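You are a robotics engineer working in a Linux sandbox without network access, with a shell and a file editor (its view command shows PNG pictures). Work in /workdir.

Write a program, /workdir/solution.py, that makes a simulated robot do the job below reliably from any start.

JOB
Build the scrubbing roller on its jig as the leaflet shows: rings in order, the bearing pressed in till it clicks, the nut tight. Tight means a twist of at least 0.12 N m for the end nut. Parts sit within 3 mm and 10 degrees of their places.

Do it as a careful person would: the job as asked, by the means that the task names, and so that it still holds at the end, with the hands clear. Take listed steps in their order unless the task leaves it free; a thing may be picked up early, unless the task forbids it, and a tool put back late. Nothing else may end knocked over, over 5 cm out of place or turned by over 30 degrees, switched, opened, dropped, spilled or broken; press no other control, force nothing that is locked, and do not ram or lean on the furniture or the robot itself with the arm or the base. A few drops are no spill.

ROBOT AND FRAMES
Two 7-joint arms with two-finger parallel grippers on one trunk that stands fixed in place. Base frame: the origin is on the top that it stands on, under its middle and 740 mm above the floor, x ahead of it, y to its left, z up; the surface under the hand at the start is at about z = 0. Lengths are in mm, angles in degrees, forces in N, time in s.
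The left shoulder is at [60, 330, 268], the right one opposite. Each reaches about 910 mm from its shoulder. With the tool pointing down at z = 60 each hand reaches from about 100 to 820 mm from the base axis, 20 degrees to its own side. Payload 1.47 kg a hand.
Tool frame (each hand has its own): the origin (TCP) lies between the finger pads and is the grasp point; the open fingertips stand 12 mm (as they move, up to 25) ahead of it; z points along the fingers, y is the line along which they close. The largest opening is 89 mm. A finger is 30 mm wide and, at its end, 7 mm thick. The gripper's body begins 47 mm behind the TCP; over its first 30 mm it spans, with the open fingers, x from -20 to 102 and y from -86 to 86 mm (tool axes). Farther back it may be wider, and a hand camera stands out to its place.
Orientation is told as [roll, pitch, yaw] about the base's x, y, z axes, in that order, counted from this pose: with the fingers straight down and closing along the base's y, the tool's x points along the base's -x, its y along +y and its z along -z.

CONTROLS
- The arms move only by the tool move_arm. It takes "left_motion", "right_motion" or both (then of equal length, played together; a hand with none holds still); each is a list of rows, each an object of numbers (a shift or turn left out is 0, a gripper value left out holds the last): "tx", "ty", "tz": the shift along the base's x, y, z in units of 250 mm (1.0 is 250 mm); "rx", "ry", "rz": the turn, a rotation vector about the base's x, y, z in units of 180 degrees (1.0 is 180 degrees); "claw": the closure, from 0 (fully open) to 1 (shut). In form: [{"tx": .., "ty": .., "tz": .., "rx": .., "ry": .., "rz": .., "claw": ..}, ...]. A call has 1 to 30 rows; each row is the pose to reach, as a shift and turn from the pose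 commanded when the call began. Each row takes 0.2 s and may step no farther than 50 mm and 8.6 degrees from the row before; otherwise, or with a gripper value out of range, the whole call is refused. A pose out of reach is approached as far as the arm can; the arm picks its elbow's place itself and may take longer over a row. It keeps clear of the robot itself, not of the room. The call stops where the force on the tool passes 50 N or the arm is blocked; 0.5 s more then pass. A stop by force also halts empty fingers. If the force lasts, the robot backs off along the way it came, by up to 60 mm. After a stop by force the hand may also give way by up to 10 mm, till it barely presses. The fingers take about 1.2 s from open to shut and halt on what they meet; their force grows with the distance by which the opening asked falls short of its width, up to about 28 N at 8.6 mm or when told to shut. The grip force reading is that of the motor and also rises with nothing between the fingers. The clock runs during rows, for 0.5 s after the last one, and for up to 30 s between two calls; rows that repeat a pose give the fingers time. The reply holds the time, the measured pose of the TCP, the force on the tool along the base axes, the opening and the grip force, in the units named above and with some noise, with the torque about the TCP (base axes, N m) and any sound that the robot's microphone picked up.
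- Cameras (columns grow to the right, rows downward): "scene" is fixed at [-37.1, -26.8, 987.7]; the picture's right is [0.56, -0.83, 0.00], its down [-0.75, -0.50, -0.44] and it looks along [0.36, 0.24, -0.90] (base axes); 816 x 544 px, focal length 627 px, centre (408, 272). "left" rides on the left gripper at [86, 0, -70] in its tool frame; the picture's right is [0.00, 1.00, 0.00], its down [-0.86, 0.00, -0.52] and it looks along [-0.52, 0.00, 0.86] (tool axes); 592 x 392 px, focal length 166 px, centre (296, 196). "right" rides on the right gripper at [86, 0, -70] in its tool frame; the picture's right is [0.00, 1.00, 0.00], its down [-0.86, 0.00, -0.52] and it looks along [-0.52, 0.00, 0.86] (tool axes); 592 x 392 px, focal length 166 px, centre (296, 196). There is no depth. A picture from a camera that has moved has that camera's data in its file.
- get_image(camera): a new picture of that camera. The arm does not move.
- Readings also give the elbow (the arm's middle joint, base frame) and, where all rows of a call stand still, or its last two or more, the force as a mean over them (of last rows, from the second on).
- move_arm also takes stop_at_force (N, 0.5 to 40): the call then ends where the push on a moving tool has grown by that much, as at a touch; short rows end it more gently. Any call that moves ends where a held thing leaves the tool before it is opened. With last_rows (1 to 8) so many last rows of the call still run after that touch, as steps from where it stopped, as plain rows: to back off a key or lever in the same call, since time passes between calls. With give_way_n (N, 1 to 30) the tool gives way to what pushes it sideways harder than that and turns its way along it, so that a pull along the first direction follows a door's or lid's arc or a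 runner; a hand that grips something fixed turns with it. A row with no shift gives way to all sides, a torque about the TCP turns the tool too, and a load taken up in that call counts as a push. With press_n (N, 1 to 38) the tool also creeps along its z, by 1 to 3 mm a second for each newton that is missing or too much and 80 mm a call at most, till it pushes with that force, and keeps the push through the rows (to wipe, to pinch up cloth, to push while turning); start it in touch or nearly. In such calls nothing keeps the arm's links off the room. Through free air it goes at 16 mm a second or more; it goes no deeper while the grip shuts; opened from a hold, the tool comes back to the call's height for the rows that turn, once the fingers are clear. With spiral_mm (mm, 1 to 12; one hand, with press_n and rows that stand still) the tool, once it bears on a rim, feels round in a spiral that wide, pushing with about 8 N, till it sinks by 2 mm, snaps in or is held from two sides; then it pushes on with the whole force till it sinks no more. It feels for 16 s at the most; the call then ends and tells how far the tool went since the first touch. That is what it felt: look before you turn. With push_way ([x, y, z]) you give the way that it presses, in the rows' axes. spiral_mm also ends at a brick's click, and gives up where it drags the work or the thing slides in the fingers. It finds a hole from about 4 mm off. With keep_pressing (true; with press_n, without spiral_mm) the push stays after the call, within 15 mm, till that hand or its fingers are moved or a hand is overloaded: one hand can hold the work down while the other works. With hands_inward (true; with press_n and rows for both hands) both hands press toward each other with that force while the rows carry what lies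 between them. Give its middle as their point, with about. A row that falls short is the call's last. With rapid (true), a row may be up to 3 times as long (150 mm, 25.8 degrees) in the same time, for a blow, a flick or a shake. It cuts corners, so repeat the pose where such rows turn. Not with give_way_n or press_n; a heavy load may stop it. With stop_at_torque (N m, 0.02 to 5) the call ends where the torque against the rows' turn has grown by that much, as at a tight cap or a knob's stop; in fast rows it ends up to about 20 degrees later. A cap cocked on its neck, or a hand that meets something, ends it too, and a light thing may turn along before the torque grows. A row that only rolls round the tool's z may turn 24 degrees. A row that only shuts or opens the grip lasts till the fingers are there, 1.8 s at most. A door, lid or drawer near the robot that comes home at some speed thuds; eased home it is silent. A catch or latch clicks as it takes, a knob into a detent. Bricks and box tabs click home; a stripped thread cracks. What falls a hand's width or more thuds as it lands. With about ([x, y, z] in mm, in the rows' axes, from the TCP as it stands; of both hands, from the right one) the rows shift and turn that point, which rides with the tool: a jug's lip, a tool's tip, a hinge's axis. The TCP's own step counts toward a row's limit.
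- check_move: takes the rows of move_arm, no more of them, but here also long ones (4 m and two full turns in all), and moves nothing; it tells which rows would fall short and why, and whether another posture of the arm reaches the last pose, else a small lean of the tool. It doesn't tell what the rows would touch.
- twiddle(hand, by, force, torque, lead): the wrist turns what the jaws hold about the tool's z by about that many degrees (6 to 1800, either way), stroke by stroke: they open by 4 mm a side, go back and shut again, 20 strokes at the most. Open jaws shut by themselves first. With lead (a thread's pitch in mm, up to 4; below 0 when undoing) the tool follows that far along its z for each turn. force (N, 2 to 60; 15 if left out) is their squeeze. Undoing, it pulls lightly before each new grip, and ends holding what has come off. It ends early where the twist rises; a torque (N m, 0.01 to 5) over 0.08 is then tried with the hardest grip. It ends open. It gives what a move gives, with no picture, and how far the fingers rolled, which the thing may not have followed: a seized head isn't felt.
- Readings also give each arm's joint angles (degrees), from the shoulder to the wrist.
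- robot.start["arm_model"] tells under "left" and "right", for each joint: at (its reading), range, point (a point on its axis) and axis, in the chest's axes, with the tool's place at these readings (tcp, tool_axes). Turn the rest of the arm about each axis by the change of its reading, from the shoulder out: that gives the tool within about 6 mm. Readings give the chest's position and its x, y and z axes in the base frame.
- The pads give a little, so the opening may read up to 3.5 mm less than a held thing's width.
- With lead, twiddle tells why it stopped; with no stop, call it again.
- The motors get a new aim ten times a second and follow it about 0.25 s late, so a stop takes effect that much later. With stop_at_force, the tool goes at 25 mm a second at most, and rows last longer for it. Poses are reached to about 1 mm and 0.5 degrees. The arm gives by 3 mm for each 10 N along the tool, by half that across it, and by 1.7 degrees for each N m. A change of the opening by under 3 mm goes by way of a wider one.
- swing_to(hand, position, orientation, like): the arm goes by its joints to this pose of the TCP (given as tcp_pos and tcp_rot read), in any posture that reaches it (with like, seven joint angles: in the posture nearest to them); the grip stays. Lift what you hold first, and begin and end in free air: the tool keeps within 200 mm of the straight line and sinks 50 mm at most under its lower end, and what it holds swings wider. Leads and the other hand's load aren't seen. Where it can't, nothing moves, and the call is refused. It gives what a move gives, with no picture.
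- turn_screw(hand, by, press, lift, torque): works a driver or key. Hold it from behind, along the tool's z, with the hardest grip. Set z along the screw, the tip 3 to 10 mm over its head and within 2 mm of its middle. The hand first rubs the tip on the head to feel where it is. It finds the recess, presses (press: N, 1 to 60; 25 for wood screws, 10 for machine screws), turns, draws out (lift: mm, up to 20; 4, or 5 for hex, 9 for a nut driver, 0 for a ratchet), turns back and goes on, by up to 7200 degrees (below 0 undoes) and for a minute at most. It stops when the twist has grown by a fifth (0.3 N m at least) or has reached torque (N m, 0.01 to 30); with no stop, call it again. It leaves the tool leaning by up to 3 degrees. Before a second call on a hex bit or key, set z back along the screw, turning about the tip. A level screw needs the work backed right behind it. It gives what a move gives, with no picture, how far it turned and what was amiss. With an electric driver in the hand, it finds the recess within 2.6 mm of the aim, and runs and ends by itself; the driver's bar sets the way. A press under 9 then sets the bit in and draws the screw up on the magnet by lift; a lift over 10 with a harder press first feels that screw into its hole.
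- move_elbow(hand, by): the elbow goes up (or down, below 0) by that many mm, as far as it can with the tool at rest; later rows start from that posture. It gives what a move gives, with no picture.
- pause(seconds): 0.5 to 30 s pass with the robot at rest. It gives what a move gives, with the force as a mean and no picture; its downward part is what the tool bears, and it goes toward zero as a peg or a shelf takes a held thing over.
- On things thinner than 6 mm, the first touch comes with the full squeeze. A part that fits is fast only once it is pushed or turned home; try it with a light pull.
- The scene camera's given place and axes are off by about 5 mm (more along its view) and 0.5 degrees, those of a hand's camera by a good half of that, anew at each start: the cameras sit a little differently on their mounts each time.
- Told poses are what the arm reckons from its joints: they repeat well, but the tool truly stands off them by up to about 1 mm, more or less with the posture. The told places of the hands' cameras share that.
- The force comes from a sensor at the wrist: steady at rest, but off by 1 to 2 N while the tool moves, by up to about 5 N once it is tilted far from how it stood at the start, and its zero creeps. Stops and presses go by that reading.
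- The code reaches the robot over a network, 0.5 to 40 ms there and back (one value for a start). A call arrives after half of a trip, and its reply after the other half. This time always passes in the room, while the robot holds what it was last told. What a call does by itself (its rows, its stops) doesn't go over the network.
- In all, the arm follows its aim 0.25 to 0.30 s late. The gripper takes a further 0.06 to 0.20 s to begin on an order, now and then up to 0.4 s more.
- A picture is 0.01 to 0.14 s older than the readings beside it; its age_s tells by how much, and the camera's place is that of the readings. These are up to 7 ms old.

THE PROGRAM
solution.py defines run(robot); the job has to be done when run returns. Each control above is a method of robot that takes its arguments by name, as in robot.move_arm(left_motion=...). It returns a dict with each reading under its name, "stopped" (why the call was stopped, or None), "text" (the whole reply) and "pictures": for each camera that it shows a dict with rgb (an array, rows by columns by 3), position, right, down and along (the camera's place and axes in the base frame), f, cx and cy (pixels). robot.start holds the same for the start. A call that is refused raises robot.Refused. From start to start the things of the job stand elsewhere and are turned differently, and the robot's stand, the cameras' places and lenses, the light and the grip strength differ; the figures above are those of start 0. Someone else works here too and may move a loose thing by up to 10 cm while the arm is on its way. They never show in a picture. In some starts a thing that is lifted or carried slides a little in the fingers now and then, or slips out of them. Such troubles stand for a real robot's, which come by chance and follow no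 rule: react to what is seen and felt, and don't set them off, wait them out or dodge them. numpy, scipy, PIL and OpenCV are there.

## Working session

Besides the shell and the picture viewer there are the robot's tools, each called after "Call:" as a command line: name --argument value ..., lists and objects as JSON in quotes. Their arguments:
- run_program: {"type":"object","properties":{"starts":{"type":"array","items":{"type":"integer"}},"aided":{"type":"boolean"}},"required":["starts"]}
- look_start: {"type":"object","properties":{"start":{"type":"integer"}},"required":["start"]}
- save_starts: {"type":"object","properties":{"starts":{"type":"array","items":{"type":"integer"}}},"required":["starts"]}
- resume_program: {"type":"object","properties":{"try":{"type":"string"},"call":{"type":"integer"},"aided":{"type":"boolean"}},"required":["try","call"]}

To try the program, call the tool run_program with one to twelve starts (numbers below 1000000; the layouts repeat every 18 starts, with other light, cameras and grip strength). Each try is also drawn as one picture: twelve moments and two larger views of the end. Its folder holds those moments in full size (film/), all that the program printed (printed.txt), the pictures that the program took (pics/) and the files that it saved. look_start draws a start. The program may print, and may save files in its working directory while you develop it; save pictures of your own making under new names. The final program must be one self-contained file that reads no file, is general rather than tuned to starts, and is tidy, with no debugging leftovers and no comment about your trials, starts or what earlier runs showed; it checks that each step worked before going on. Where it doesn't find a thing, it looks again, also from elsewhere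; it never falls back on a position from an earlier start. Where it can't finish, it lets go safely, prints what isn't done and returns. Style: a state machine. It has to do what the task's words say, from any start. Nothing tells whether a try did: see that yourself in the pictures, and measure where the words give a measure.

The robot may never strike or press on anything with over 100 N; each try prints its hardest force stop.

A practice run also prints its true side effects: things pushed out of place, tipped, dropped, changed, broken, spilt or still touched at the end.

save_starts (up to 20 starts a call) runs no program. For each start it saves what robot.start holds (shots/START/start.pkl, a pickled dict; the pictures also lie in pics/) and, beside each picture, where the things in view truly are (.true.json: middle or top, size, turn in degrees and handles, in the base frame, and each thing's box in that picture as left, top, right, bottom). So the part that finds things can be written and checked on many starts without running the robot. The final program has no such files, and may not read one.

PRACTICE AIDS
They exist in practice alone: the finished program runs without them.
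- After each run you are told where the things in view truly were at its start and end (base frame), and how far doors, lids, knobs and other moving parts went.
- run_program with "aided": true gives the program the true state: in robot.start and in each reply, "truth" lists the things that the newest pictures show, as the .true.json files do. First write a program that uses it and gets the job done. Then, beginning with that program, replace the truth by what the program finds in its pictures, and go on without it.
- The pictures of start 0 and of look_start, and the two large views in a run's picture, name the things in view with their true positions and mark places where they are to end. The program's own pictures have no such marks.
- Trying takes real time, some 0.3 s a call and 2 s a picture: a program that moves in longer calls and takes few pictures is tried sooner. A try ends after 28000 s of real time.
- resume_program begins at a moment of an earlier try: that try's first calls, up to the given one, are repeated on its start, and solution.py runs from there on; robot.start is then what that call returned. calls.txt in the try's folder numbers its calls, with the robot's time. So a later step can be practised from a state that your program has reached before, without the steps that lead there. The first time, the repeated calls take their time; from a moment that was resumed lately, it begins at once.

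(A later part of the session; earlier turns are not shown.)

```bash
cd /workdir; cat src/d_job.py; cat src/z_dev.py; cat src/c_truth.py
```

```text
# ---------------------------------------------------------------- the job

class Job:
    """The state machine. Each state is a method that returns the next state."""

    def __init__(self, robot):
        self.robot = robot
        self.arms = [Arm(robot, "left"), Arm(robot, "right")]
        self.step = 0
        self.tries = 0
        self.jig = None
        self.pegs = {}      # the jig's place as each arm's own camera and joints have it
        self.walls = None
        self.spots = []     # loose parts
        self.target = None
        self.grasp = None
        self.bad_grasps = []

    @property
    def kind(self):
        return STEPS[self.step][0]

    @property
    def seat(self):
        return STEPS[self.step][1]

    def run(self):
        state = self.survey
        while state:
            try:
                state = state()
            except (Setback, self.robot.Refused) as trouble:
                print(f"Setback: {trouble}.")
                self.tries += 1
                state = self.recover if self.tries < MAX_TRIES else self.give_up(trouble)
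            except Stuck as trouble:
                state = self.give_up(trouble)

    # ---- what is where

    def use(self, arm):
        """Makes this the working arm and gets the other out of its way."""
        for other in self.arms:
            if other is not arm:
                other.park()
        self.arm = arm

    def look_from_above(self):
        for arm in self.arms:
            arm.park()
        return View(self.robot.get_image(camera="scene")["pictures"]["scene"])

    def note(self, view):
        """Enters the loose parts that a picture shows."""
        seen = [spot for spot in find_parts(view)
                if 40 < math.dist(spot.xy, self.jig.xy) < KIT_RADIUS]
        self.spots = seen + [old for old in self.spots
                             if all(math.dist(old.xy, new.xy) > 30 for new in seen)]
        return seen

    def forget(self, spot):
        self.spots = [other for other in self.spots if math.dist(other.xy, spot.xy) > 25]

    def posts(self, but=None):
        """The obstacles as upright cylinders."""
        posts = [(0, 0, 48, 135), (-35, 0, 20, 999)]  # the camera mast
        posts += [(*arm.shoulder, 66, 999) for arm in self.arms]
        posts += [(*(self.jig.xy + 50 * heading(self.jig.angle + corner)), 22, PLATE_TOP)
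                  for corner in (55, 125, 235, 305)]
        posts += [(*self.jig.xy, 48, PLATE_TOP), (*self.jig.xy, 9, PEG_TOP)]
        if self.step:
            posts += [(*self.jig.xy, 29, self.seat), (*self.jig.xy, 14, SHAFT_TIP)]
        for spot in self.spots:
            if but is None or math.dist(spot.xy, but.xy) > 25:
                posts.append((*spot.xy, spot.kind.radius, spot.z + min(spot.kind.height, GEAR_HEIGHT)))
                posts.append((*spot.xy, 9, spot.z + spot.kind.height))
        return posts

    def room(self, pose, gap, but=None):
        return clearance(pose.xyz + hand_points(gap) @ pose.axes.T, self.posts(but), self.walls)

    def serves_jig(self, arm):
        return not overreach(arm, Pose(*self.jig.xy, TRAVEL_Z, 0))

    def plan_grasp(self, spot):
        """The arm and pose that take a part with the most room, upright if that will do."""
        options = []
        leans = (0,) if spot.kind is CORE else (0, 14, -14, 22, -22, 30, -30)
        for arm, twist, lean in itertools.product(self.arms, range(-150, 151, 15), leans):
            pose = grasp_pose(spot, arm.azimuth(spot.xy) - 180 + twist, lean)
            if overreach(arm, pose) > 40 or (spot.kind is CORE and abs(twist) > 105):
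                continue
            cost = (3 * max(22 - self.room(pose, open_gap(spot.kind), spot), 0)
                    + 3 * overreach(arm, pose) + 0.03 * abs(twist) + 0.02 * arm.distance(spot.xy)
                    + (30 + abs(lean)) * bool(lean) + 40 * (not self.serves_jig(arm))
                    + 4 * (arm is not self.arm))
            cost += sum(80 for side, bad in self.bad_grasps if side == arm.side and bad.lean == lean
                        and math.dist(bad.xy, pose.xy) < 25 and abs(bad.yaw - pose.yaw) < 35)
            options.append((cost, arm, pose))
        for _, arm, pose in sorted(options, key=lambda option: option[0])[:40]:
            self.use(arm)
            if arm.can(pose.at(z=TRAVEL_Z), pose.raised(60), pose):
                return pose
        raise Setback(f"no hand reaches the {spot.kind.name}")

    def free_place(self):
        """A clear place on the mat near the hand, from which an upright hand can bring a part to the jig."""
        def cost(xy):
            room = clearance(np.array([[*xy, 0.0]]), self.posts(), self.walls)
            reach = min(overreach(arm, Pose(*xy, 0, 0)) + max(260 - arm.distance(xy), 0)
                        for arm in self.arms if self.serves_jig(arm))
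            return (6 * max(70 - room, 0) + 6 * max(165 - math.dist(xy, self.jig.xy), 0)
                    + 6 * max(170 - math.hypot(*xy), 0) + 6 * reach
                    + 6 * max(self.arm.distance(xy) - 580, 0) + math.dist(xy, self.arm.pose.xy))
        return min((np.array([x, self.jig.y + y]) for x in np.arange(140.0, self.jig.x + 100, 20)
                    for y in np.arange(-380.0, 381, 20)), key=cost)

    # ---- states: getting ready

    def survey(self):
        view = self.look_from_above()
        self.jig = find_jig(view)
        if self.jig is None:
            raise Setback("the jig is not to be seen")
        self.walls = Walls(view, self.jig)
        self.note(view)
        return self.find

    def calibrate(self):
        """Looks at the jig from several sides, which fixes both its place and the camera's."""
        arm = self.arm
        arm.grip(60.0)
        middle = Pose(*self.jig.xy, TRAVEL_Z, arm.azimuth(self.jig.xy) - 180)
        views = []
        for twists in (range(-150, -89, 15), range(-30, 31, 15), range(90, 151, 15)):
            pose = max((middle.at(z=75.0, yaw=middle.yaw + twist) for twist in twists),
                       key=lambda pose: min(self.room(pose, 60.0), 40) - 0.01 * abs(abs(pose.yaw - middle.yaw) - 120))
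            arm.go(pose.at(z=TRAVEL_Z))
            views.append(arm.look())
            self.note(views[-1])
            if self.room(pose, 60.0) > 15:
                if arm.feel(pose, step=10, force=6):
                    views.append(arm.look())
                arm.rise()
        arm.camera_error, self.pegs[arm.side] = fit_camera(views, self.jig)
        self.jig = self.pegs[arm.side]
        return self.find

    def find(self):
        for arm in self.arms:
            if self.serves_jig(arm) and arm.side not in self.pegs:
                self.use(arm)
                return self.calibrate
        spots = [spot for spot in self.spots if spot.kind is self.kind]
        if not spots:
            return self.search
        self.target = min(spots, key=lambda spot: math.dist(spot.xy, self.jig.xy))
        return self.approach

    def search(self):
        def found(view):
            return any(spot.kind is self.kind for spot in self.note(view))
        if found(self.look_from_above()):
            return self.find
        for distance, azimuth in ((330, 20), (330, -50), (480, -20), (480, 25), (330, 60), (480, -55)):
            for arm in self.arms:
                self.use(arm)
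                arm.go(arm.polar(distance, azimuth * arm.sign, 300))
                if found(arm.look()):
                    return self.find
        raise Setback(f"no {self.kind.name} is to be seen")

    # ---- states: taking a part

    def approach(self):
        self.grasp = self.plan_grasp(self.target)
        arm = self.arm
        arm.grip(open_gap(self.kind))
        arm.go(self.grasp.at(z=TRAVEL_Z))
        self.forget(self.target)
        near = [spot for spot in self.note(arm.look())
                if spot.kind is self.kind and math.dist(spot.xy, self.target.xy) < 30]
        if not near:
            raise Setback(f"the {self.kind.name} is no longer where it was")
        self.target = near[0]
        return self.close_in

    def close_in(self):
        """Comes down over the part, looking again before each move and before the jaws shut."""
        arm = self.arm
        hover = 70 if self.kind is CORE else 40 + 1.5 * max(self.grasp.lean, 0)
        heights = [hover, 0]
        for _ in range(5):
            self.grasp = grasp_pose(self.target, self.grasp.yaw, self.grasp.lean)
            goal = self.grasp.raised(heights[0])
            if not heights[0] and math.dist(goal.xy, arm.pose.xy) > 3:
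                arm.feel(goal.at(z=arm.pose.z))
            if not arm.feel(goal, step=10, force=5):
                self.bad_grasps.append((arm.side, self.grasp))
                raise Setback(f"the hand met something on its way to the {self.kind.name}")
            if not heights[0] and self.grasp.lean:
                return self.take
            spot = measure_part(arm.look(), self.target, reach=14)
            if spot is None:
                self.forget(self.target)
                raise Setback(f"the {self.kind.name} is not under the hand")
            moved = math.dist(spot.xy, self.target.xy)
            self.target = spot
            if not heights[0] and moved < 3:
                return self.take
            heights = heights[1:] or [hover, 0]
        raise Setback(f"the {self.kind.name} does not stay put")

    def take(self):
        arm, kind = self.arm, self.kind
        arm.grip(0.0)
        if kind is CORE:
            # The jaws square the shaft up only from a small angle; across its corners it is wider.
            for turn in (15, -30, 45, -60):
                if arm.gap < kind.width + 0.6:
                    break
                arm.grip(open_gap(kind))
                arm.feel(arm.pose.at(yaw=arm.pose.yaw + turn))
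                arm.grip(0.0)
        if abs(arm.gap - kind.width) > (0.8 if kind is CORE else 3.5):
            arm.grip(open_gap(kind))
            raise Setback(f"the jaws did not close well on the {kind.name}")
        arm.load = kind
        self.forget(self.target)
        if self.grasp.lean or arm.side not in self.pegs:
            return self.set_aside
        return self.carry

    def set_aside(self):
        """Puts the held part down in a clear place, to be taken afresh."""
        arm, kind = self.arm, self.arm.load
        spot = Spot(kind, *self.free_place())
        twist = self.grasp.yaw - arm.azimuth(self.grasp)
        poses = [grasp_pose(spot, arm.azimuth(spot.xy) + twist + turn, self.grasp.lean)
                 for turn in range(-90, 91, 15) if -330 <= twist + turn <= -30]
        pose = max(poses, key=lambda pose: min(self.room(pose, open_gap(kind)), 20)
                   - overreach(arm, pose) - 0.02 * abs(pose.yaw - arm.pose.yaw))
        arm.rise()
        arm.go(pose.at(z=TRAVEL_Z))
        arm.feel(pose.raised(-3), step=10)
        arm.release(open_gap(kind))
        arm.rise()
        self.spots.append(spot)
        self.target = spot
        return self.approach

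    # ---- states: fitting a part

    def aim_held(self, held, foot, yaw, miss=(0.0, 0.0)):
        """The pose that has the held part on the jig's axis with its foot at this height."""
        peg = self.pegs[self.arm.side]
        offset = Pose(0, 0, 0, yaw).axes[:2, :2] @ held.xy
        return Pose(*(peg.xy + miss - offset), foot + self.kind.hold, yaw)

    def look_in_hand(self):
        """The held part in the tool frame; its angle counts from the tool's yaw."""
        arm = self.arm
        xyz, axes = arm.measured()
        spot = measure_part(arm.look(), Spot(self.kind, *xyz[:2], xyz[2] - self.kind.hold), reach=9)
        if spot is None:
            return None
        return Spot(self.kind, *(axes[:2, :2].T @ (spot.xy - xyz[:2])), angle=spot.angle - arm.read("tcp_rot")[2])

    def carry(self):
        arm, kind = self.arm, self.kind
        peg = self.pegs[arm.side]
        corner = 0.0 if kind is CORE else self.target.angle - arm.pose.yaw
        z = kind.hold + 45 if kind is CORE else TRAVEL_Z
        yaw = arm.azimuth(peg.xy) - 180
        yaw = yaw + wrap(peg.angle + 30 - corner - yaw, 60) if kind is not NUT else yaw + 140
        arm.go(arm.pose.at(z=z), step=25)
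        arm.go(Pose(*peg.xy, z, yaw), step=25 if kind is CORE else 45)
        return self.line_up

    def line_up(self):
        arm, kind = self.arm, self.kind
        self.held = self.look_in_hand()
        if self.held is None:
            self.tries += 1
            return self.set_aside
        if kind is CORE:
            return self.fit_core
        if kind in RINGS:
            return self.fit_ring
        return {DISC: self.fit_disc, BEARING: self.fit_bearing, NUT: self.start_nut}[kind]

    def lower(self, entry, foot, yaw, misses):
        """Lowers the held part over the peg or the shaft's tip, feeling round if it lands on the rim.

        Returns the height that its foot has reached.
        """
        arm = self.arm
        for miss in misses:
            arm.go(self.aim_held(self.held, entry + 6, yaw, miss))
            arm.feel(self.aim_held(self.held, foot, yaw, miss), step=3)
            reached = arm.pose.z - self.kind.hold
            if reached < entry - 7:
                return reached
            arm.go(arm.pose.raised(entry + 6 - reached))
        return None

    def turn_till_it_sinks(self):
        """Presses lightly and turns till the hexagons meet."""
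        arm = self.arm
        top = arm.pose.z
        for _ in range(13):
            arm.follow([arm.pose.at(yaw=arm.pose.yaw + 6)], turn=2, press_n=4, stop_at_torque=0.12)
            if arm.pose.z < top - 2.5 or arm.reply["stopped"]:
                arm.follow([arm.pose.at(yaw=arm.pose.yaw - 4)], turn=2, press_n=4)
                return
        raise Setback(f"the {self.kind.name} does not find the hexagon")

    def fit_core(self):
        arm = self.arm
        arm.go(self.aim_held(self.held, PEG_TOP + 6, arm.pose.yaw))
        arm.feel(self.aim_held(self.held, self.seat - 8, arm.pose.yaw), step=3)
        if arm.pose.z - CORE.hold > self.seat + 6:
            self.turn_till_it_sinks()
            arm.feel(arm.pose.raised(-20), step=3)
        arm.release(open_gap(CORE))
        arm.rise()
        return self.check

    def fit_ring(self):
        arm, kind = self.arm, self.kind
        peg = self.pegs[arm.side]
        yaw = arm.pose.yaw + wrap(peg.angle + 30 - self.held.angle - arm.pose.yaw, 60)
        lowest = max(self.seat + 1, SHAFT_TIP - 66)  # any lower, and the shaft would meet the palm
        reached = self.lower(SHAFT_TIP, lowest, yaw, misses(3.0))
        if reached is None:
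            raise Setback(f"the {kind.name} does not go over the shaft")
        if reached > HEX_END - 8:
            self.turn_till_it_sinks()
            arm.feel(arm.pose.at(z=lowest + kind.hold))
        arm.release(open_gap(kind))
        return self.check

    def fit_disc(self):
        arm = self.arm
        reached = self.lower(SHAFT_TIP - 4, self.seat - 3, arm.pose.yaw, misses(2.0))
        if reached is None:
            raise Setback("the end disc does not go over the shaft")
        if reached > self.seat + 2:
            self.turn_till_it_sinks()
        arm.release(open_gap(DISC))
        return self.check

    def fit_bearing(self):
        arm = self.arm
        if self.lower(SHAFT_TIP, self.seat, arm.pose.yaw, misses(1.4)) is None:
            raise Setback("the bearing does not go over the shaft")
        arm.sounds.clear()
        arm.release(open_gap(BEARING))
        return self.press_bearing

    def press_bearing(self):
        arm = self.arm
        gap = 15.0
        above = Pose(*self.pegs[arm.side].xy, SHAFT_TIP + finger_reach(gap) + 3, arm.pose.yaw)
        arm.go(arm.pose.at(z=above.z), above)
        arm.grip(gap)
        arm.feel(above.raised(-20), step=2)
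        for force in (10, 14, 19, 25, 32):
            if any("snap" in sound or "click" in sound for sound in arm.sounds):
                arm.follow([arm.pose.raised(30)])
                arm.grip(open_gap(BEARING))
                return self.check
            arm.follow([arm.pose], press_n=force)
        raise Setback("the bearing did not click")

    def start_nut(self):
        arm = self.arm
        yaw = arm.pose.yaw
        arm.go(self.aim_held(self.held, SHAFT_TIP + 6, yaw))
        arm.feel(self.aim_held(self.held, SHAFT_TIP - 8, yaw), step=2)
        arm.follow([arm.pose.at(yaw=yaw - 280)], press_n=3, stop_at_torque=0.1)
        arm.load = None
        return self.tighten

    def tighten(self):
        arm = self.arm
        for _ in range(4):
            arm.call(self.robot.twiddle, hand=arm.side, by=900, force=15, lead=NUT_PITCH, torque=NUT_TORQUE)
            arm.resync()
            if "torque asked for" in arm.reply["text"]:
                return self.check
            if "hold nothing" in arm.reply["text"]:
                break
        raise Setback("the nut did not come tight")

    def check(self):
        """Looks whether the part sits where it belongs."""
        arm, kind = self.arm, self.kind
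        foot = height_on_jig(arm.look(), kind, self.pegs[arm.side], self.seat)
        if foot is None or abs(foot - self.seat) > 3:
            raise Setback(f"the {kind.name} does not sit in its place")
        arm.rise()
        self.step += 1
        self.tries = 0
        return self.find if self.step < len(STEPS) else self.finish

    # ---- states: trouble and the end

    def recover(self):
        arm = self.arm
        if arm.load:
            return self.set_aside
        arm.rise()
        return self.survey if self.jig is None else self.find

    def finish(self):
        for arm in self.arms:
            arm.park()
        print("The roller is built: rings in order, bearing clicked in, nut tight.")

    def give_up(self, trouble):
        left = ", ".join(kind.name for kind, _ in STEPS[self.step:])
        print(f"Giving up: {trouble}. Not done: {left}.")


def misses(spacing):
    """Offsets at which to try a fit: the middle, then two circles round it."""
    return [np.zeros(2), *(spacing * heading(angle) for angle in range(0, 360, 60)),
            *(1.8 * spacing * heading(angle) for angle in range(30, 390, 60))]


def run(robot):
    Job(robot).run()


# ---- development logging
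import json as _json, time as _time
class _Spy:
    def __init__(s,robot): s.r=robot; s.start=robot.start; s.Refused=robot.Refused; s.log=[]; s.state=''; s.last=robot.start; s.job=None
    def __getattr__(s,n):
        f=getattr(s.r,n)
        def g(**k):
            r=f(**k)
            if n=='get_image':
                c=k['camera']; r['pictures'][c]['truth']=r.get('truth')
                j=s.job; a=j.arm
                e=dict(cam=c,state=s.state,step=j.step,truth=r.get('truth'),tcp=s.last.get(c+'_tcp_pos'),rot=s.last.get(c+'_tcp_rot'),gap=s.last.get(c+'_finger_gap'),load=a.load.name if a.load else None,t=s.last['time_s'],jig=None if j.jig is None else list(map(float,j.jig[1:])),target=None if j.target is None else list(map(float,j.target[1:])))
                s.log.append(e)
                x=''
                if a.load and r.get('truth'):
                    p,A=a.measured()
                    x=[(np.round(A.T@(np.array(t['centre'])-p),1).tolist(),t['tilt'],round(wrap(t['yaw']-e['rot'][2],60))) for t in r['truth'] if t['name']==a.load.name and math.dist(t['centre'],p)<90]
                print(f"    pic#{len(s.log)-1} {c}",x)
            elif n=='check_move':
                if 'fall short' in r['text']: print('    check:',r['text'][:260])
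            else:
                s.last=r; side=k.get('hand') or ('left' if 'left_motion' in k else 'right' if 'right_motion' in k else s.job.arm.side)
                ex=[l[:110] for l in r['text'].split('\n') if not l.startswith(('left','right','chest','time_s','stops so'))]
                o={a:b for a,b in k.items() if 'motion' not in a and a!='hand'}
                print(f"    {r['time_s']:.0f} {side[0]}",r[side+'_tcp_pos'],r[side+'_tcp_rot'],'F',r[side+'_ft_force'],'gap',r[side+'_finger_gap'],o or '',ex or '')
            return r
        return g
def run(robot):
    spy=_Spy(robot); job=spy.job=Job(spy); t0=_time.time()
    for name in [n for n in vars(Job) if n in STATES]:
        def w(name=name,f=getattr(job,name)):
            spy.state=name; print(f"[{job.step}] {name}", job.kind.name if name=='find' else '', np.round(job.target[1:],1).tolist() if name in('approach','take') else '', f'(real {_time.time()-t0:.0f}s)' if name in('check','finish') else ''); return f()
        setattr(job,name,w)
    try: job.run()
    finally: _json.dump(spy.log,open('log.json','w'))
STATES='survey calibrate find search approach close_in take set_aside carry line_up fit_core fit_ring fit_disc fit_bearing press_bearing start_nut tighten check recover finish regrip inspect let_go'.split()
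# truth in place of the eyes (development only)
JIGS={0:(350,200),1:(350,200),6:(350,200),7:(350,200),10:(350,200),12:(350,200),2:(350,100),15:(350,100),16:(350,100),3:(300,50),5:(300,50),14:(300,50),4:(350,50),8:(350,50),9:(350,-200),13:(350,-200),11:(350,-300),17:(350,150)}
CORES={(395,89):0,(478,56):1,(231,2):2,(97,1):3,(482,54):4,(344,-187):5,(366,66):6,(334,84):7,(252,93):8,(441,-358):9,(488,21):10,(469,-243):11,(496,-31):12,(390,-350):13,(130,-79):14,(444,-112):15,(190,95):16,(434,-26):17}
KINDS={k.name:k for k in (CORE,WHITE,BLUE,YELLOW,DISC,BEARING,NUT)}
class View:
    def __init__(self,picture,error=None): self.truth=picture['truth']
def spots_of(view): return [Spot(KINDS[t['name']],*t['centre'][:2],t['centre'][2]-KINDS[t['name']].height/2,t['yaw']) for t in view.truth if t['name'] in KINDS]
def find_parts(view): return [s._replace(z=0.0) for s in spots_of(view) if s.z<30]
def find_jig(view):
    c=[s for s in spots_of(view) if s.kind is CORE][0]
    k=min(CORES,key=lambda p:math.dist(p,c.xy)); return Spot(None,*map(float,JIGS[CORES[k]]))
class Walls:
    def __init__(self,view,jig): self.b=[t for t in view.truth if 'carton' in t['name'] or 'leaflet' in t['name']]
    def distance(self,P):
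        out=np.full(len(P),999.)
        for t in self.b:
            d=P[:,:2]-t['centre'][:2]
            u=abs(d@heading(t['yaw']))-t['size'][0]/2; v=abs(d@heading(t['yaw']+90))-t['size'][1]/2
            out=np.minimum(out,np.maximum(np.maximum(u,v),P[:,2]-150))
        return out
def measure_part(view,spot,reach):
    c=[s for s in spots_of(view) if s.kind is spot.kind and math.dist(s.xy,spot.xy)<reach and abs(s.z-spot.z)<15]
    return c[0]._replace(z=spot.z) if c else None
def fit_camera(views,jig): return None,jig
def height_on_jig(view,kind,peg,seat):
    c=[s.z for s in spots_of(view) if s.kind is kind and math.dist(s.xy,peg.xy)<6 and s.z>seat-6]
    return max(c) if c else None
```

```bash
cd /workdir; for f in dev/lib.py dev/data.py dev/ev_find.py dev/ev_measure.py dev/lay.py dev/mont.py dev/tools.py; do echo "## $f"; cat $f; done; ls runs; ls runs/016_start0 runs/016_start0/pics | head -30
```

```text
## dev/lib.py
import sys,os
sys.path.insert(0,'/workdir/dev')
from data import *
src=''.join(open('/workdir/src/'+f).read() for f in ('a_head.py','b_arm.py','c_eye.py'))
exec(compile(src,'src','exec'),globals())
KINDS={k.name:k for k in (CORE,WHITE,BLUE,YELLOW,DISC,BEARING,NUT)}
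np.set_printoptions(precision=2,suppress=True,linewidth=170)
def calib(L,side):
    E=[e for e in L if e['state']=='calibrate' and e['cam']==side]
    if not E: return None,None
    j=E[0]['jig']; return fit_camera([View(load(e['file'])) for e in E],Spot(None,j[0],j[1],0,j[3]))
## dev/data.py
import json,glob,os,numpy as np,sys
sys.path.insert(0,os.path.dirname(__file__))
from tools import *
def entries(run):
    L=json.load(open(f'{run}/log.json'))
    fs=sorted([f for f in glob.glob(f'{run}/pics/*.png') if not os.path.basename(f).startswith('000_')],key=lambda f:int(os.path.basename(f).split('_')[0]))
    assert len(fs)==len(L),(len(fs),len(L))
    for i,(e,f) in enumerate(zip(L,fs)): e['file']=f; e['i']=i; e['run']=run
    return L
from lay import JIG,JOB
def shots():
    out=[]
    for d in sorted(glob.glob('shots/*'),key=lambda d:int(d.split('/')[1])):
        s=int(d.split('/')[1])
        T={}
        for c in ('scene','left','right'):
            for t in json.load(open(f'{d}/pics/000_{c}.true.json'))['things']: T[(t['name'],tuple(t['centre']))]=t
        for c in ('scene','left','right'):
            own=json.load(open(f'{d}/pics/000_{c}.true.json'))['things']
            out.append(dict(file=f'{d}/pics/000_{c}.png',cam=c,start=s,truth=own,all=list(T.values()),jig=[*JIG[s%18],0,0],step=0,state='start',load=None))
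    return out
## dev/ev_find.py
import sys,time,collections; sys.path.insert(0,'dev')
from lib import *
E=[]
for a in sys.argv[1:]:
    E+=shots() if a=='shots' else [e for e in entries(a) if e['state'] in('survey','search','approach','calibrate','recover') and (e['cam']=='scene' or e['tcp'][2]>200) and e['truth']]
C=collections.Counter(); S=collections.defaultdict(list); bad=[];miss=[]; t0=time.time()
for e in E:
    p=load(e['file']); v=View(p); jig=Spot(None,*(e['jig'] or E[E.index(e)+1]['jig'])[:2])
    T=[t for t in e.get('all',e['truth']) if t['name'] in KINDS and t['foot_top_z'][0]<10]
    sp=find_parts(v,jig,STEPS[e['step']][1])
    for s in sp:
        t=min(T,key=lambda t:math.dist(t['centre'][:2],s.xy)); d=math.dist(t['centre'][:2],s.xy)
        if d<25 and t['name']==s.kind.name: C[s.kind.name,'ok']+=1; S[s.kind.name].append([*s.angle,d])
        else:
            C[s.kind.name,t['name'] if d<25 else 'false']+=1; bad.append((p,s.xy,f"{s.kind.name[-4:]} {s.angle[0]:.2f} {s.angle[1]:.2f} {e['cam'][0]}{e.get('start',e.get('i'))}"))
    for t in e['truth']:
        if t['name'] in KINDS and t['foot_top_z'][0]<10 and math.dist(t['centre'][:2],v.position[:2])<1.2*v.position[2] and (np.abs(v.pixels(np.array(t['centre']))-v.centre)<v.centre-22).all() and not any(math.dist(s.xy,t['centre'][:2])<25 for s in sp):
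            C[t['name'],'miss']+=1; miss.append((p,t['centre'][:2],f"{t['name'][-9:]} {e['cam'][0]}{e.get('start',e.get('i'))}"))
print(len(E),(time.time()-t0)/len(E))
for k in sorted(C): print(k,C[k],end='; ')
print()
for k,a in S.items(): print(k,np.percentile(np.array(a)[:,0],[0,5,25,50]),np.percentile(np.array(a)[:,1],[0,5,25,50]),np.percentile(np.array(a)[:,2],[50,95]))
for name,B in (('bad',bad),('miss',miss)):
    ims=[]
    for p,xy,txt in B[:60]:
        im=top(p,[*xy,11],60,1.0); cv2.putText(im,txt,(1,10),0,0.35,(255,0,255)); ims.append(im)
    if ims: tile(ims,10,f'v/{name}.png')
## dev/ev_measure.py
import sys,time,collections; sys.path.insert(0,'dev')
from lib import *
R=collections.defaultdict(list); rng=np.random.default_rng(0)
for run in sys.argv[1:]:
    L=entries(run); err={s:calib(L,s)[0] for s in ('left','right')}
    for e in L:
        if e['state'] not in('close_in','line_up') or not e['truth']: continue
        kind=STEPS[e['step']][0]; v=View(load(e['file']),err[e['cam']]); tcp=np.array(e['tcp'])
        ts=[t for t in e['truth'] if t['name']==kind.name]
        if not ts: continue
        t=min(ts,key=lambda t:math.dist(t['centre'],tcp))
        if math.dist(t['centre'][:2],tcp[:2])>30: continue
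        z=tcp[2]-kind.hold if e['state']=='line_up' else 0
        s,m=measure_part(v,Spot(kind,*(t['centre'][:2]+rng.uniform(-6,6,2)),z),12)
        d=s.xy-t['centre'][:2]; y=e['rot'][2]
        tag=(kind.name,'hand' if z else 'low' if tcp[2]<kind.hold+10 else 'hover', 'lean' if abs(e['rot'][1])>5 else '')
        _,m0=measure_part(v,Spot(kind,*(t['centre'][:2]+45*heading(y+180+rng.uniform(-60,60))),z),12)
        R[tag].append([d@heading(y),d@heading(y+90),wrap(s.angle-t['yaw'],60),m,m0])
for k in sorted(R):
    a=np.array(R[k]); print(k,len(a),'mean',a.mean(0)[:3],'max',np.abs(a).max(0)[:3],'match min %.2f med %.2f off max %.2f'%(a[:,3].min(),np.median(a[:,3]),a[:,4].max()))
## dev/lay.py
import json,glob,pickle,numpy as np,math
JIG={0:(350,200),1:(350,200),6:(350,200),7:(350,200),10:(350,200),12:(350,200),2:(350,100),15:(350,100),16:(350,100),3:(300,50),5:(300,50),14:(300,50),4:(350,50),8:(350,50),9:(350,-200),13:(350,-200),11:(350,-300),17:(350,150)}
JOB=('roller core','climbing ring','blue brush ring','yellow brush ring','end disc','roller bearing','end nut')
def things(s):
    T={}
    for f in glob.glob(f'shots/{s}/pics/*.true.json'):
        for t in json.load(open(f))['things']: T[(t['name'],tuple(t['centre']))]=t
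    return list(T.values())
def boxd(t,p):
    a=math.radians(t['yaw']); d=np.array(p[:2])-t['centre'][:2]
    u=abs(d@[math.cos(a),math.sin(a)])-t['size'][0]/2; v=abs(d@[-math.sin(a),math.cos(a)])-t['size'][1]/2
    return math.hypot(max(u,0),max(v,0))
if __name__=='__main__':
  for s in range(18):
    T=things(s); P=[t for t in T if t['name'] in JOB]
    st=pickle.load(open(f'shots/{s}/start.pkl','rb'))
    cart=min([(999,0,'')]+[(boxd(c,p['centre']),c['size'][2],p['name'][:8]) for c in T if 'carton' in c['name'] for p in P])
    leaf=min((boxd(c,p['centre']),p['name'][:8]) for c in T if 'roller leaflet' in c['name'] for p in P)
    pp=min(math.dist(a['centre'][:2],b['centre'][:2]) for a in P for b in P if a is not b)
    jg=min(math.dist(a['centre'][:2],JIG[s]) for a in P)
    core=[p for p in P if p['name']=='roller core']
    print(s,len(P),'carton %.0f %s %s'%cart,'leaf %.0f %s'%leaf,'part-part %.0f jig %.0f'%(pp,jg),'core',core[0]['centre'][:2] if core else None, 'dj %.0f'%math.dist(core[0]['centre'][:2],JIG[s]), st['left_tcp_pos'],st['right_tcp_pos'])
  print(json.dumps(st['arm_model']['left'],default=lambda a:a.tolist())[:1500])
## dev/mont.py
import sys
from PIL import Image, ImageDraw
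def mont(files,out,cols=2,scale=1.0,rot=False,crop=None):
    ims=[]
    for f in files:
        im=Image.open(f).convert('RGB')
        if crop: im=im.crop(crop)
        if rot: im=im.rotate(180)
        im=im.resize((int(im.width*scale),int(im.height*scale)),Image.BICUBIC)
        ImageDraw.Draw(im).text((3,3),f.split('/')[-1],fill=(255,0,255))
        ims.append(im)
    w=max(i.width for i in ims);h=max(i.height for i in ims)
    W=Image.new('RGB',(w*cols,h*((len(ims)+cols-1)//cols)))
    for k,im in enumerate(ims): W.paste(im,((k%cols)*w,(k//cols)*h))
    W.save(out)
if __name__=='__main__':
    import argparse
    a=argparse.ArgumentParser(); a.add_argument('files',nargs='+'); a.add_argument('-o',default='v/m.png'); a.add_argument('-c',type=int,default=2); a.add_argument('-s',type=float,default=1); a.add_argument('-r',action='store_true'); a.add_argument('--crop')
    a=a.parse_args(); mont(a.files,a.o,a.c,a.s,a.r,tuple(map(int,a.crop.split(','))) if a.crop else None)
## dev/tools.py
import json, numpy as np, cv2
from PIL import Image
def load(f):
    d=json.load(open(f.replace('.png','.json')))
    p={k:(np.array(v,float) if isinstance(v,list) else v) for k,v in d.items()}
    p['rgb']=np.array(Image.open(f).convert('RGB'))
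    return p
def proj(p,X):
    d=np.asarray(X,float)-p['position']
    z=d@p['along']
    return np.stack([p['cx']+p['f']*(d@p['right'])/z, p['cy']+p['f']*(d@p['down'])/z],-1)
def ray(p,u,v):
    d=p['along']+p['right']*(u-p['cx'])/p['f']+p['down']*(v-p['cy'])/p['f']
    return d/np.linalg.norm(d)
def back(p,u,v,z):
    d=ray(p,u,v); return p['position']+d*(z-p['position'][2])/d[2]
def plane(p,c,e1,e2,half,res,grid=0):
    """image columns along e1, rows along e2"""
    hx,hy=(half,half) if np.isscalar(half) else half
    gx=np.arange(-hx,hx+1e-6,res); gy=np.arange(-hy,hy+1e-6,res)
    X=np.array(c,float)+gx[None,:,None]*np.array(e1,float)+gy[:,None,None]*np.array(e2,float)
    uv=(proj(p,X)-0.5).astype(np.float32)
    im=cv2.remap(p['rgb'],uv[...,0],uv[...,1],cv2.INTER_CUBIC)
    if grid:
        for a in np.arange(-(hx//grid)*grid,hx+1e-6,grid):
            for b in np.arange(-(hy//grid)*grid,hy+1e-6,grid):
                cv2.circle(im,(int(round((a+hx)/res)),int(round((b+hy)/res))),2 if (a==0 or b==0) else 1,(255,0,255),-1)
    return im
def top(p,c,half,res,grid=0): return plane(p,c,[1,0,0],[0,-1,0],half,res,grid)
def gam(im,g=0.6): return (255*(im/255.)**g).astype(np.uint8)
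def tile(ims,cols,out):
    h=max(i.shape[0] for i in ims); w=max(i.shape[1] for i in ims)
    W=np.zeros((h*((len(ims)+cols-1)//cols),w*cols,3),np.uint8)
    for k,i in enumerate(ims):
        if i.ndim==2: i=np.dstack([i]*3)
        W[(k//cols)*h:(k//cols)*h+i.shape[0],(k%cols)*w:(k%cols)*w+i.shape[1]]=i
    Image.fromarray(W).save(out)
002_start0
003_start0
004_start0
005_start0
006_start0
007_start0
008_start7
009_start7
010_start7
011_start7
012_start7
013_start7
014_start3
015_start7
016_start0
016_start3
runs/016_start0:
calls.txt
film
film.png
log.json
pics
printed.txt
solution.py

runs/016_start0/pics:
000_left.json
000_left.png
000_right.json
000_right.png
000_scene.json
000_scene.png
005_scene.json
005_scene.png
010_left.json
010_left.png
013_left.json
013_left.png
017_left.json
017_left.png
020_left.json
020_left.png
023_left.json
023_left.png
026_left.json
026_left.png
```

```bash
cd /workdir; cut -c1-210 runs/016_start0/printed.txt | awk 'NR<75 || NR>270' | head -190
```

```text
[0] survey   
    3 l [173.0, 639.6, 329.9] [0.3, 0.0, -110.0] F [0.1, 0.2, 0.2] gap 88.8  
    9 r [344.3, -570.7, 330.0] [-0.1, 0.2, 172.5] F [-0.3, -0.2, 0.1] gap 88.8  
    11 r [172.4, -639.8, 329.9] [-0.3, 0.0, 109.8] F [-0.3, 0.1, 0.2] gap 88.8  
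    pic#0 scene 
[0] find roller core  
[0] calibrate   
    12 l [173.2, 639.9, 330.1] [0.2, 0.0, -109.8] F [-0.6, -0.4, 0.3] gap 60.0  
    18 l [370.2, 254.3, 266.3] [-0.2, -0.3, 59.4] F [0.2, 0.0, 0.2] gap 60.0  
    19 l [349.6, 200.1, 258.2] [0.0, 0.1, 35.8] F [0.2, -0.2, 0.4] gap 60.0  
    pic#1 left 
    27 l [350.0, 200.6, 74.5] [0.0, 0.2, 36.0] F [0.0, -0.1, 0.2] gap 60.0 {'stop_at_force': 6} 
    pic#2 left 
    28 l [349.9, 200.2, 257.6] [-0.1, 0.1, 36.0] F [-0.2, -0.5, -0.1] gap 60.0  
    33 l [350.3, 200.0, 257.8] [0.1, -0.1, -174.0] F [0.1, 0.1, 0.4] gap 60.0  
    pic#3 left 
    40 l [350.1, 200.4, 74.8] [0.1, -0.1, -174.2] F [0.0, 0.2, 1.0] gap 60.0 {'stop_at_force': 6} 
    pic#4 left 
    42 l [350.0, 200.2, 257.5] [0.1, 0.0, -174.2] F [0.3, 0.1, -0.1] gap 60.0  
    45 l [350.1, 200.3, 257.9] [-0.1, -0.1, -84.1] F [0.0, -0.4, 0.1] gap 60.0  
    pic#5 left 
    53 l [350.1, 199.6, 75.3] [-0.1, -0.1, -84.2] F [0.2, -0.6, 0.2] gap 60.0 {'stop_at_force': 6} 
    pic#6 left 
    54 l [349.7, 200.0, 258.4] [0.0, -0.2, -84.2] F [0.2, 0.2, 0.1] gap 60.0  
[0] find roller core  
    58 l [172.9, 640.4, 329.7] [0.0, 0.2, -110.0] F [0.6, -0.1, 0.4] gap 60.0  
[0] calibrate   
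    59 r [173.1, -640.0, 329.9] [-0.2, 0.0, 110.0] F [-0.1, 0.0, 0.1] gap 60.0  
    64 r [531.3, -75.1, 275.8] [0.0, 0.0, 141.0] F [-0.6, 0.0, 0.1] gap 60.0  
    67 r [350.7, 199.1, 258.1] [0.3, 0.0, 151.2] F [-0.1, -0.2, -0.3] gap 60.0  
    pic#7 right 
    75 r [350.2, 200.4, 74.5] [0.3, -0.1, 151.2] F [-0.4, -0.2, 0.1] gap 60.0 {'stop_at_force': 6} 
    pic#8 right 
    76 r [349.6, 199.8, 257.5] [0.2, -0.1, 151.2] F [-0.3, 0.0, -0.1] gap 60.0  
    78 r [350.4, 199.9, 257.9] [0.2, -0.1, -148.3] F [-0.2, 0.1, -0.1] gap 60.0  
    pic#9 right 
    86 r [350.1, 199.5, 74.8] [0.2, -0.1, -148.5] F [-0.1, -0.2, 0.3] gap 60.0 {'stop_at_force': 6} 
    pic#10 right 
    88 r [350.2, 200.0, 257.1] [0.2, -0.1, -148.5] F [-0.3, 0.3, -0.5] gap 60.0  
    92 r [350.8, 200.2, 258.4] [0.1, 0.1, 1.2] F [-0.2, -0.3, -0.1] gap 60.0  
    pic#11 right 
    100 r [349.6, 200.5, 74.6] [0.0, 0.1, 1.5] F [-0.2, 0.2, -0.1] gap 60.0 {'stop_at_force': 6} 
    pic#12 right 
    102 r [350.6, 199.7, 257.7] [0.0, 0.1, 1.5] F [0.2, 0.0, -0.2] gap 60.0  
[0] find roller core  
[0] approach  [395.0, 89.0, 0.0, 165.0] 
    103 r [350.4, 199.8, 257.9] [0.0, 0.1, 1.5] F [-0.2, -0.2, -0.2] gap 44.0  
    106 r [395.3, 88.6, 257.6] [0.0, -0.1, -128.7] F [-0.2, 0.0, -0.1] gap 44.0  
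    pic#13 right 
[0] close_in   
    108 r [395.0, 88.9, 225.5] [0.0, -0.2, -128.5] F [0.0, 0.2, -0.2] gap 44.0 {'stop_at_force': 5} 
    pic#14 right 
    112 r [395.1, 88.9, 155.0] [0.0, -0.2, -128.5] F [-0.3, 0.1, 0.0] gap 44.0 {'stop_at_force': 5} 
    pic#15 right 
[0] take  [395.0, 89.0, 0.0, 165.0] 
    113 r [395.1, 88.9, 155.1] [0.0, -0.2, -128.5] F [-0.3, 0.2, 0.1] gap 14.8  
    115 r [395.1, 88.9, 155.0] [0.0, -0.2, -128.5] F [-0.4, 0.0, 0.3] gap 43.6  
    116 r [395.2, 88.8, 154.9] [0.0, -0.1, -113.7] F [-0.1, 0.4, 0.2] gap 43.6 {'stop_at_force': 4.0} 
    117 r [395.2, 88.7, 154.6] [0.1, -0.1, -113.7] F [-0.3, 0.4, 0.3] gap 16.0  
    119 r [395.6, 88.6, 155.7] [0.1, -0.1, -113.7] F [-0.4, 0.3, -0.3] gap 44.0  
    120 r [394.6, 89.2, 155.5] [0.0, 0.2, -143.6] F [-0.4, 0.2, 0.5] gap 44.0 {'stop_at_force': 4.0} 
    122 r [395.3, 89.0, 155.1] [0.0, 0.2, -143.7] F [0.1, 0.0, 0.3] gap 15.2  
    123 r [395.3, 89.0, 155.1] [0.0, 0.2, -143.7] F [-0.1, 0.3, 0.1] gap 44.0  
    125 r [395.5, 89.0, 154.7] [0.0, 0.0, -98.6] F [-0.3, 0.3, 0.0] gap 44.0 {'stop_at_force': 4.0} 
    126 r [395.4, 89.0, 154.6] [0.0, 0.0, -98.6] F [-0.2, 0.4, -0.1] gap 16.0  
    128 r [395.4, 89.0, 154.6] [0.0, 0.0, -98.7] F [-0.4, 0.1, -0.2] gap 44.0  
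    130 r [395.3, 89.3, 155.6] [-0.2, 0.3, -159.0] F [-0.1, 0.1, 0.2] gap 44.0 {'stop_at_force': 4.0} 
    132 r [395.0, 89.1, 154.6] [-0.1, 0.0, -158.8] F [-0.2, 0.0, 0.0] gap 16.0  
    133 r [395.0, 89.1, 154.6] [-0.1, 0.0, -158.8] F [-0.3, -0.2, 0.0] gap 44.0  
Setback: the jaws did not close well on the roller core.
[0] recover   
    134 r [395.4, 88.6, 257.8] [-0.2, 0.0, -158.8] F [0.0, 0.0, -0.6] gap 44.0  
[0] find roller core  
[0] approach  [395.0, 89.0, 0.0, 165.0] 
    368 l [141.8, 234.3, 27.2] [0.0, -22.1, 145.5] F [0.8, -0.7, 0.3] gap 78.8 {'stop_at_force': 5} 
[3] take  [142.0, 234.0, 0.0, 89.0] 
    370 l [141.8, 234.2, 27.3] [0.0, -22.1, 145.5] F [0.6, -0.9, 0.9] gap 56.4  
[3] set_aside   
    372 l [141.3, 234.3, 257.6] [0.0, -22.2, 145.5] F [1.3, -0.7, -0.1] gap 56.4  
    373 l [139.8, 219.9, 258.3] [0.1, -22.0, 141.0] F [1.1, -0.9, 0.2] gap 56.4  
    383 l [140.1, 219.6, 27.1] [0.1, -22.0, 141.0] F [0.8, -0.5, 1.2] gap 56.4 {'stop_at_force': 4.0} ['stopped in row 24 (left hand): the force on the tool changed by as much as was asked; the commanded pose n
    384 l [140.1, 219.6, 27.0] [0.1, -22.0, 141.0] F [0.7, -0.7, 0.2] gap 78.4  
    386 l [140.7, 220.2, 257.6] [0.1, -21.8, 141.0] F [1.0, -0.6, -0.1] gap 78.4  
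[3] approach  [140.0, 220.0, 0.0, 0.0] 
    390 l [171.4, 640.7, 330.7] [0.2, 0.1, -109.7] F [0.7, -0.2, 0.6] gap 78.4  
    check: right hand would fall short: row 15, 16, 17, 18 (row 15: the arm would meet the other arm; short by 41.0 mm and 0.0 degrees; no clear posture reaches the last pose from here; it does with the tool tu
    391 l [172.7, 640.1, 330.1] [0.1, 0.2, -109.8] F [0.5, -0.5, 0.1] gap 78.4  
    395 l [139.6, 220.4, 257.2] [-0.2, -22.1, 155.9] F [1.0, -0.9, 0.1] gap 78.4  
    pic#45 left 
[3] close_in   
    402 l [140.2, 220.1, 100.2] [-0.1, -22.2, 156.0] F [1.2, -0.7, 0.5] gap 78.4 {'stop_at_force': 5} 
    pic#46 left 
    405 l [139.7, 220.1, 27.3] [-0.1, -22.2, 156.0] F [0.6, -0.5, 0.2] gap 78.4 {'stop_at_force': 5} 
[3] take  [140.0, 220.0, 0.0, 84.0] 
    407 l [139.9, 219.7, 27.2] [-0.1, -22.2, 156.0] F [0.9, -0.5, 0.4] gap 56.8  
[3] set_aside   
    409 l [140.0, 219.8, 257.9] [0.0, -21.9, 156.0] F [0.5, -0.7, 0.1] gap 56.8  
    410 l [140.1, 219.8, 258.0] [-0.1, -21.9, 156.0] F [0.4, -0.7, 0.0] gap 56.8  
    420 l [139.6, 220.0, 27.1] [-0.1, -22.0, 156.0] F [1.1, -0.8, 1.4] gap 56.8 {'stop_at_force': 4.0} ['stopped in row 24 (left hand): the force on the tool changed by as much as was asked; the commanded pose 
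    421 l [139.6, 220.0, 27.1] [-0.1, -22.0, 156.0] F [0.8, -0.8, 0.6] gap 78.4  
    423 l [140.1, 219.6, 257.8] [0.0, -21.7, 156.0] F [1.1, -0.6, 0.1] gap 78.8  
[3] approach  [140.0, 220.0, 0.0, 0.0] 
    428 l [174.2, 639.6, 329.7] [-0.1, -0.4, -110.1] F [0.7, -0.4, 0.4] gap 78.4  
    check: right hand would fall short: row 15, 16, 17, 18 (row 15: the arm would meet the other arm; short by 41.0 mm and 0.0 degrees; no clear posture reaches the last pose from here; it does with the tool tu
    429 l [172.9, 640.1, 329.9] [-0.1, -0.4, -110.1] F [0.6, -0.7, 0.2] gap 78.8  
    433 l [139.7, 220.1, 257.8] [-0.3, -21.9, 156.1] F [1.0, -1.0, 0.0] gap 78.4  
    pic#47 left 
[3] close_in   
    440 l [139.9, 220.3, 100.5] [-0.2, -22.1, 156.2] F [0.9, -1.3, 0.5] gap 78.4 {'stop_at_force': 5} 
    pic#48 left 
    444 l [139.4, 220.4, 27.5] [0.3, -22.2, 156.0] F [0.4, -0.7, 0.3] gap 78.8 {'stop_at_force': 5} 
[3] take  [140.0, 220.0, 0.0, 84.0] 
    446 l [139.4, 220.4, 27.6] [0.3, -22.2, 156.0] F [0.4, -0.7, 0.5] gap 56.8  
[3] set_aside   
    448 l [140.0, 220.6, 258.0] [0.2, -22.0, 156.1] F [0.9, -1.2, 0.1] gap 56.8  
    448 l [140.1, 220.5, 258.0] [0.2, -22.0, 156.1] F [0.8, -1.1, 0.0] gap 56.8  
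    458 l [139.5, 219.4, 27.3] [0.2, -22.1, 156.1] F [0.7, -0.8, 1.2] gap 56.8 {'stop_at_force': 4.0} ['stopped in row 24 (left hand): the force on the tool changed by as much as was asked; the commanded pose n
    460 l [139.5, 219.4, 27.2] [0.2, -22.1, 156.1] F [0.6, -0.9, 0.2] gap 78.4  
    461 l [140.0, 220.2, 257.4] [-0.1, -21.8, 156.2] F [0.9, -0.8, 0.5] gap 78.8  
[3] approach  [140.0, 220.0, 0.0, 0.0] 
    466 l [173.9, 639.7, 330.5] [-0.1, 0.1, -110.4] F [1.1, -0.6, 0.2] gap 78.4  
    check: right hand would fall short: row 15, 16, 17, 18 (row 15: the arm would meet the other arm; short by 41.0 mm and 0.0 degrees; no clear posture reaches the last pose from here; it does with the tool tu
    468 l [172.5, 640.0, 330.3] [-0.1, 0.1, -110.3] F [0.7, -0.5, 0.3] gap 78.8  
    472 l [139.3, 220.3, 258.0] [-0.2, -22.1, 156.1] F [0.9, -1.4, -0.2] gap 78.4  
    pic#49 left 
[3] close_in   
    479 l [138.9, 220.0, 100.1] [-0.1, -22.0, 156.1] F [0.9, -0.8, 0.4] gap 78.4 {'stop_at_force': 5} 
    pic#50 left 
    482 l [139.2, 219.3, 27.2] [-0.1, -22.0, 156.1] F [0.5, -1.0, 0.6] gap 78.4 {'stop_at_force': 5} 
[3] take  [140.0, 219.0, 0.0, 84.0] 
    484 l [139.2, 219.2, 27.3] [0.0, -22.0, 156.1] F [0.7, -0.9, 0.6] gap 56.8  
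[3] set_aside   
    486 l [140.4, 219.5, 258.2] [0.0, -21.9, 156.1] F [0.8, -1.1, -0.2] gap 56.8  
    487 l [140.0, 220.3, 258.4] [-0.1, -22.0, 156.1] F [1.0, -0.9, -0.4] gap 56.8  
    497 l [139.7, 220.1, 27.4] [-0.1, -22.0, 156.1] F [0.7, -1.0, 1.1] gap 56.8 {'stop_at_force': 4.0} ['stopped in row 24 (left hand): the force on the tool changed by as much as was asked; the commanded pose 
    498 l [139.7, 220.1, 27.4] [-0.1, -22.0, 156.1] F [0.5, -1.1, 0.3] gap 78.4  
    500 l [139.8, 220.0, 257.8] [0.0, -21.7, 156.1] F [0.8, -1.1, 0.3] gap 78.4  
[3] approach  [140.0, 220.0, 0.0, 0.0] 
    504 l [172.8, 639.6, 329.9] [0.3, 0.0, -110.0] F [0.7, -0.7, 0.3] gap 78.8  
    check: right hand would fall short: row 15, 16, 17, 18 (row 15: the arm would meet the other arm; short by 41.0 mm and 0.0 degrees; no clear posture reaches the last pose from here; it does with the tool tu
    505 l [172.9, 639.5, 329.9] [0.2, 0.0, -110.1] F [0.9, -0.4, 0.4] gap 78.4  
    509 l [139.8, 220.8, 257.5] [0.0, -22.4, 156.3] F [1.0, -0.9, 0.0] gap 78.4  
    pic#51 left 
[3] close_in   
    516 l [140.0, 220.3, 100.3] [-0.1, -22.4, 156.3] F [1.0, -1.0, 0.1] gap 78.4 {'stop_at_force': 5} 
    pic#52 left 
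    520 l [140.1, 219.7, 27.3] [0.2, -22.1, 156.2] F [0.8, -0.8, 0.2] gap 78.4 {'stop_at_force': 5} 
[3] take  [140.0, 220.0, 0.0, 84.0] 
    522 l [140.0, 219.7, 27.4] [0.2, -22.0, 156.2] F [0.8, -0.8, 0.6] gap 56.8  
[3] set_aside   
    524 l [139.7, 220.1, 258.0] [0.2, -22.0, 156.2] F [0.9, -1.0, 0.4] gap 56.8  
    524 l [139.6, 220.0, 257.8] [0.2, -22.0, 156.2] F [0.5, -0.9, 0.0] gap 56.8  
    534 l [139.8, 219.9, 27.7] [0.2, -22.1, 156.2] F [1.2, -0.8, 0.6] gap 56.8 {'stop_at_force': 4.0} ['stopped in row 24 (left hand): the force on the tool changed by as much as was asked; the commanded pose n
    536 l [139.8, 219.9, 27.7] [0.2, -22.1, 156.2] F [0.8, -0.9, -0.1] gap 78.4  
    537 l [139.7, 220.3, 257.6] [-0.2, -21.6, 155.9] F [0.4, -1.0, 0.0] gap 78.4  
[3] approach  [140.0, 220.0, 0.0, 0.0] 
    542 l [172.7, 639.8, 329.8] [0.0, -0.2, -109.8] F [0.6, -0.9, 0.6] gap 78.4  
    check: right hand would fall short: row 15, 16, 17, 18 (row 15: the arm would meet the other arm; short by 41.0 mm and 0.0 degrees; no clear posture reaches the last pose from here; it does with the tool tu
    542 l [172.7, 639.8, 329.8] [-0.1, -0.2, -109.9] F [0.4, -0.8, 0.6] gap 78.4  
    546 l [140.3, 220.3, 257.4] [-0.3, -22.1, 155.9] F [0.5, -0.9, 0.1] gap 78.4  
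    pic#53 left 
[3] close_in   
    553 l [139.8, 220.0, 100.6] [-0.3, -22.2, 156.0] F [0.5, -1.4, 0.2] gap 78.4 {'stop_at_force': 5} 
    pic#54 left 
    557 l [139.5, 220.1, 27.4] [-0.2, -22.2, 156.0] F [0.4, -1.0, 0.2] gap 78.4 {'stop_at_force': 5} 
[3] take  [140.0, 220.0, 0.0, 84.0] 
    559 l [139.5, 219.9, 27.6] [-0.1, -21.9, 155.9] F [0.1, -1.2, 0.4] gap 56.8  
[3] set_aside   
    560 l [139.7, 219.7, 258.5] [-0.1, -21.9, 155.9] F [0.5, -0.5, 0.0] gap 56.8  
    561 l [139.7, 219.7, 258.4] [-0.1, -21.9, 155.9] F [0.6, -0.5, -0.1] gap 56.8  
    572 l [140.1, 219.6, 27.3] [-0.1, -22.0, 155.9] F [0.0, -1.0, 1.3] gap 56.8 {'stop_at_force': 4.0} ['stopped in row 24 (left hand): the force on the tool changed by as much as was asked; the commanded pose 
    573 l [140.1, 219.7, 27.3] [-0.1, -22.0, 155.9] F [0.0, -1.0, 0.4] gap 78.4  
    574 l [139.9, 219.8, 258.3] [0.2, -21.9, 155.9] F [0.2, -0.8, 0.0] gap 78.8  
[3] approach  [140.0, 220.0, 0.0, 0.0] 
    578 l [172.4, 640.8, 329.3] [0.4, -0.3, -109.6] F [0.3, -0.5, -0.3] gap 78.4  
    check: right hand would fall short: row 15, 16, 17, 18 (row 15: the arm would meet the other arm; short by 43.0 mm and 0.0 degrees; no clear posture reaches the last pose from here; it does with the tool tu
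    579 l [173.0, 639.8, 330.1] [0.1, 0.0, -109.9] F [0.2, -0.9, 0.3] gap 78.4  
    583 l [140.1, 220.5, 258.2] [-0.1, -22.0, 156.1] F [0.4, -0.8, 0.3] gap 78.8  
    pic#55 left 
[3] close_in   
    590 l [141.2, 218.7, 100.7] [-0.1, -22.1, 156.1] F [0.5, -0.6, 0.2] gap 78.4 {'stop_at_force': 5} 
    pic#56 left 
    594 l [141.0, 219.3, 27.4] [-0.1, -22.2, 156.2] F [0.1, -0.7, 0.2] gap 78.4 {'stop_at_force': 5} 
[3] take  [141.0, 219.0, 0.0, 84.0] 
    596 l [141.0, 219.2, 27.6] [-0.1, -22.1, 156.1] F [0.0, -0.8, 0.5] gap 56.8  
[3] set_aside   
    598 l [141.3, 219.0, 258.3] [0.0, -22.0, 156.1] F [0.5, -0.8, 0.0] gap 56.8  
    599 l [139.8, 219.3, 258.0] [-0.1, -22.1, 156.1] F [0.5, -0.6, -0.3] gap 56.8  
    609 l [140.2, 219.9, 27.5] [0.1, -21.9, 156.0] F [0.3, -0.5, 1.4] gap 56.8 {'stop_at_force': 4.0} ['stopped in row 24 (left hand): the force on the tool changed by as much as was asked; the commanded pose n
    610 l [140.2, 219.9, 27.5] [0.1, -21.9, 156.0] F [0.3, -0.8, 0.3] gap 78.4  
```

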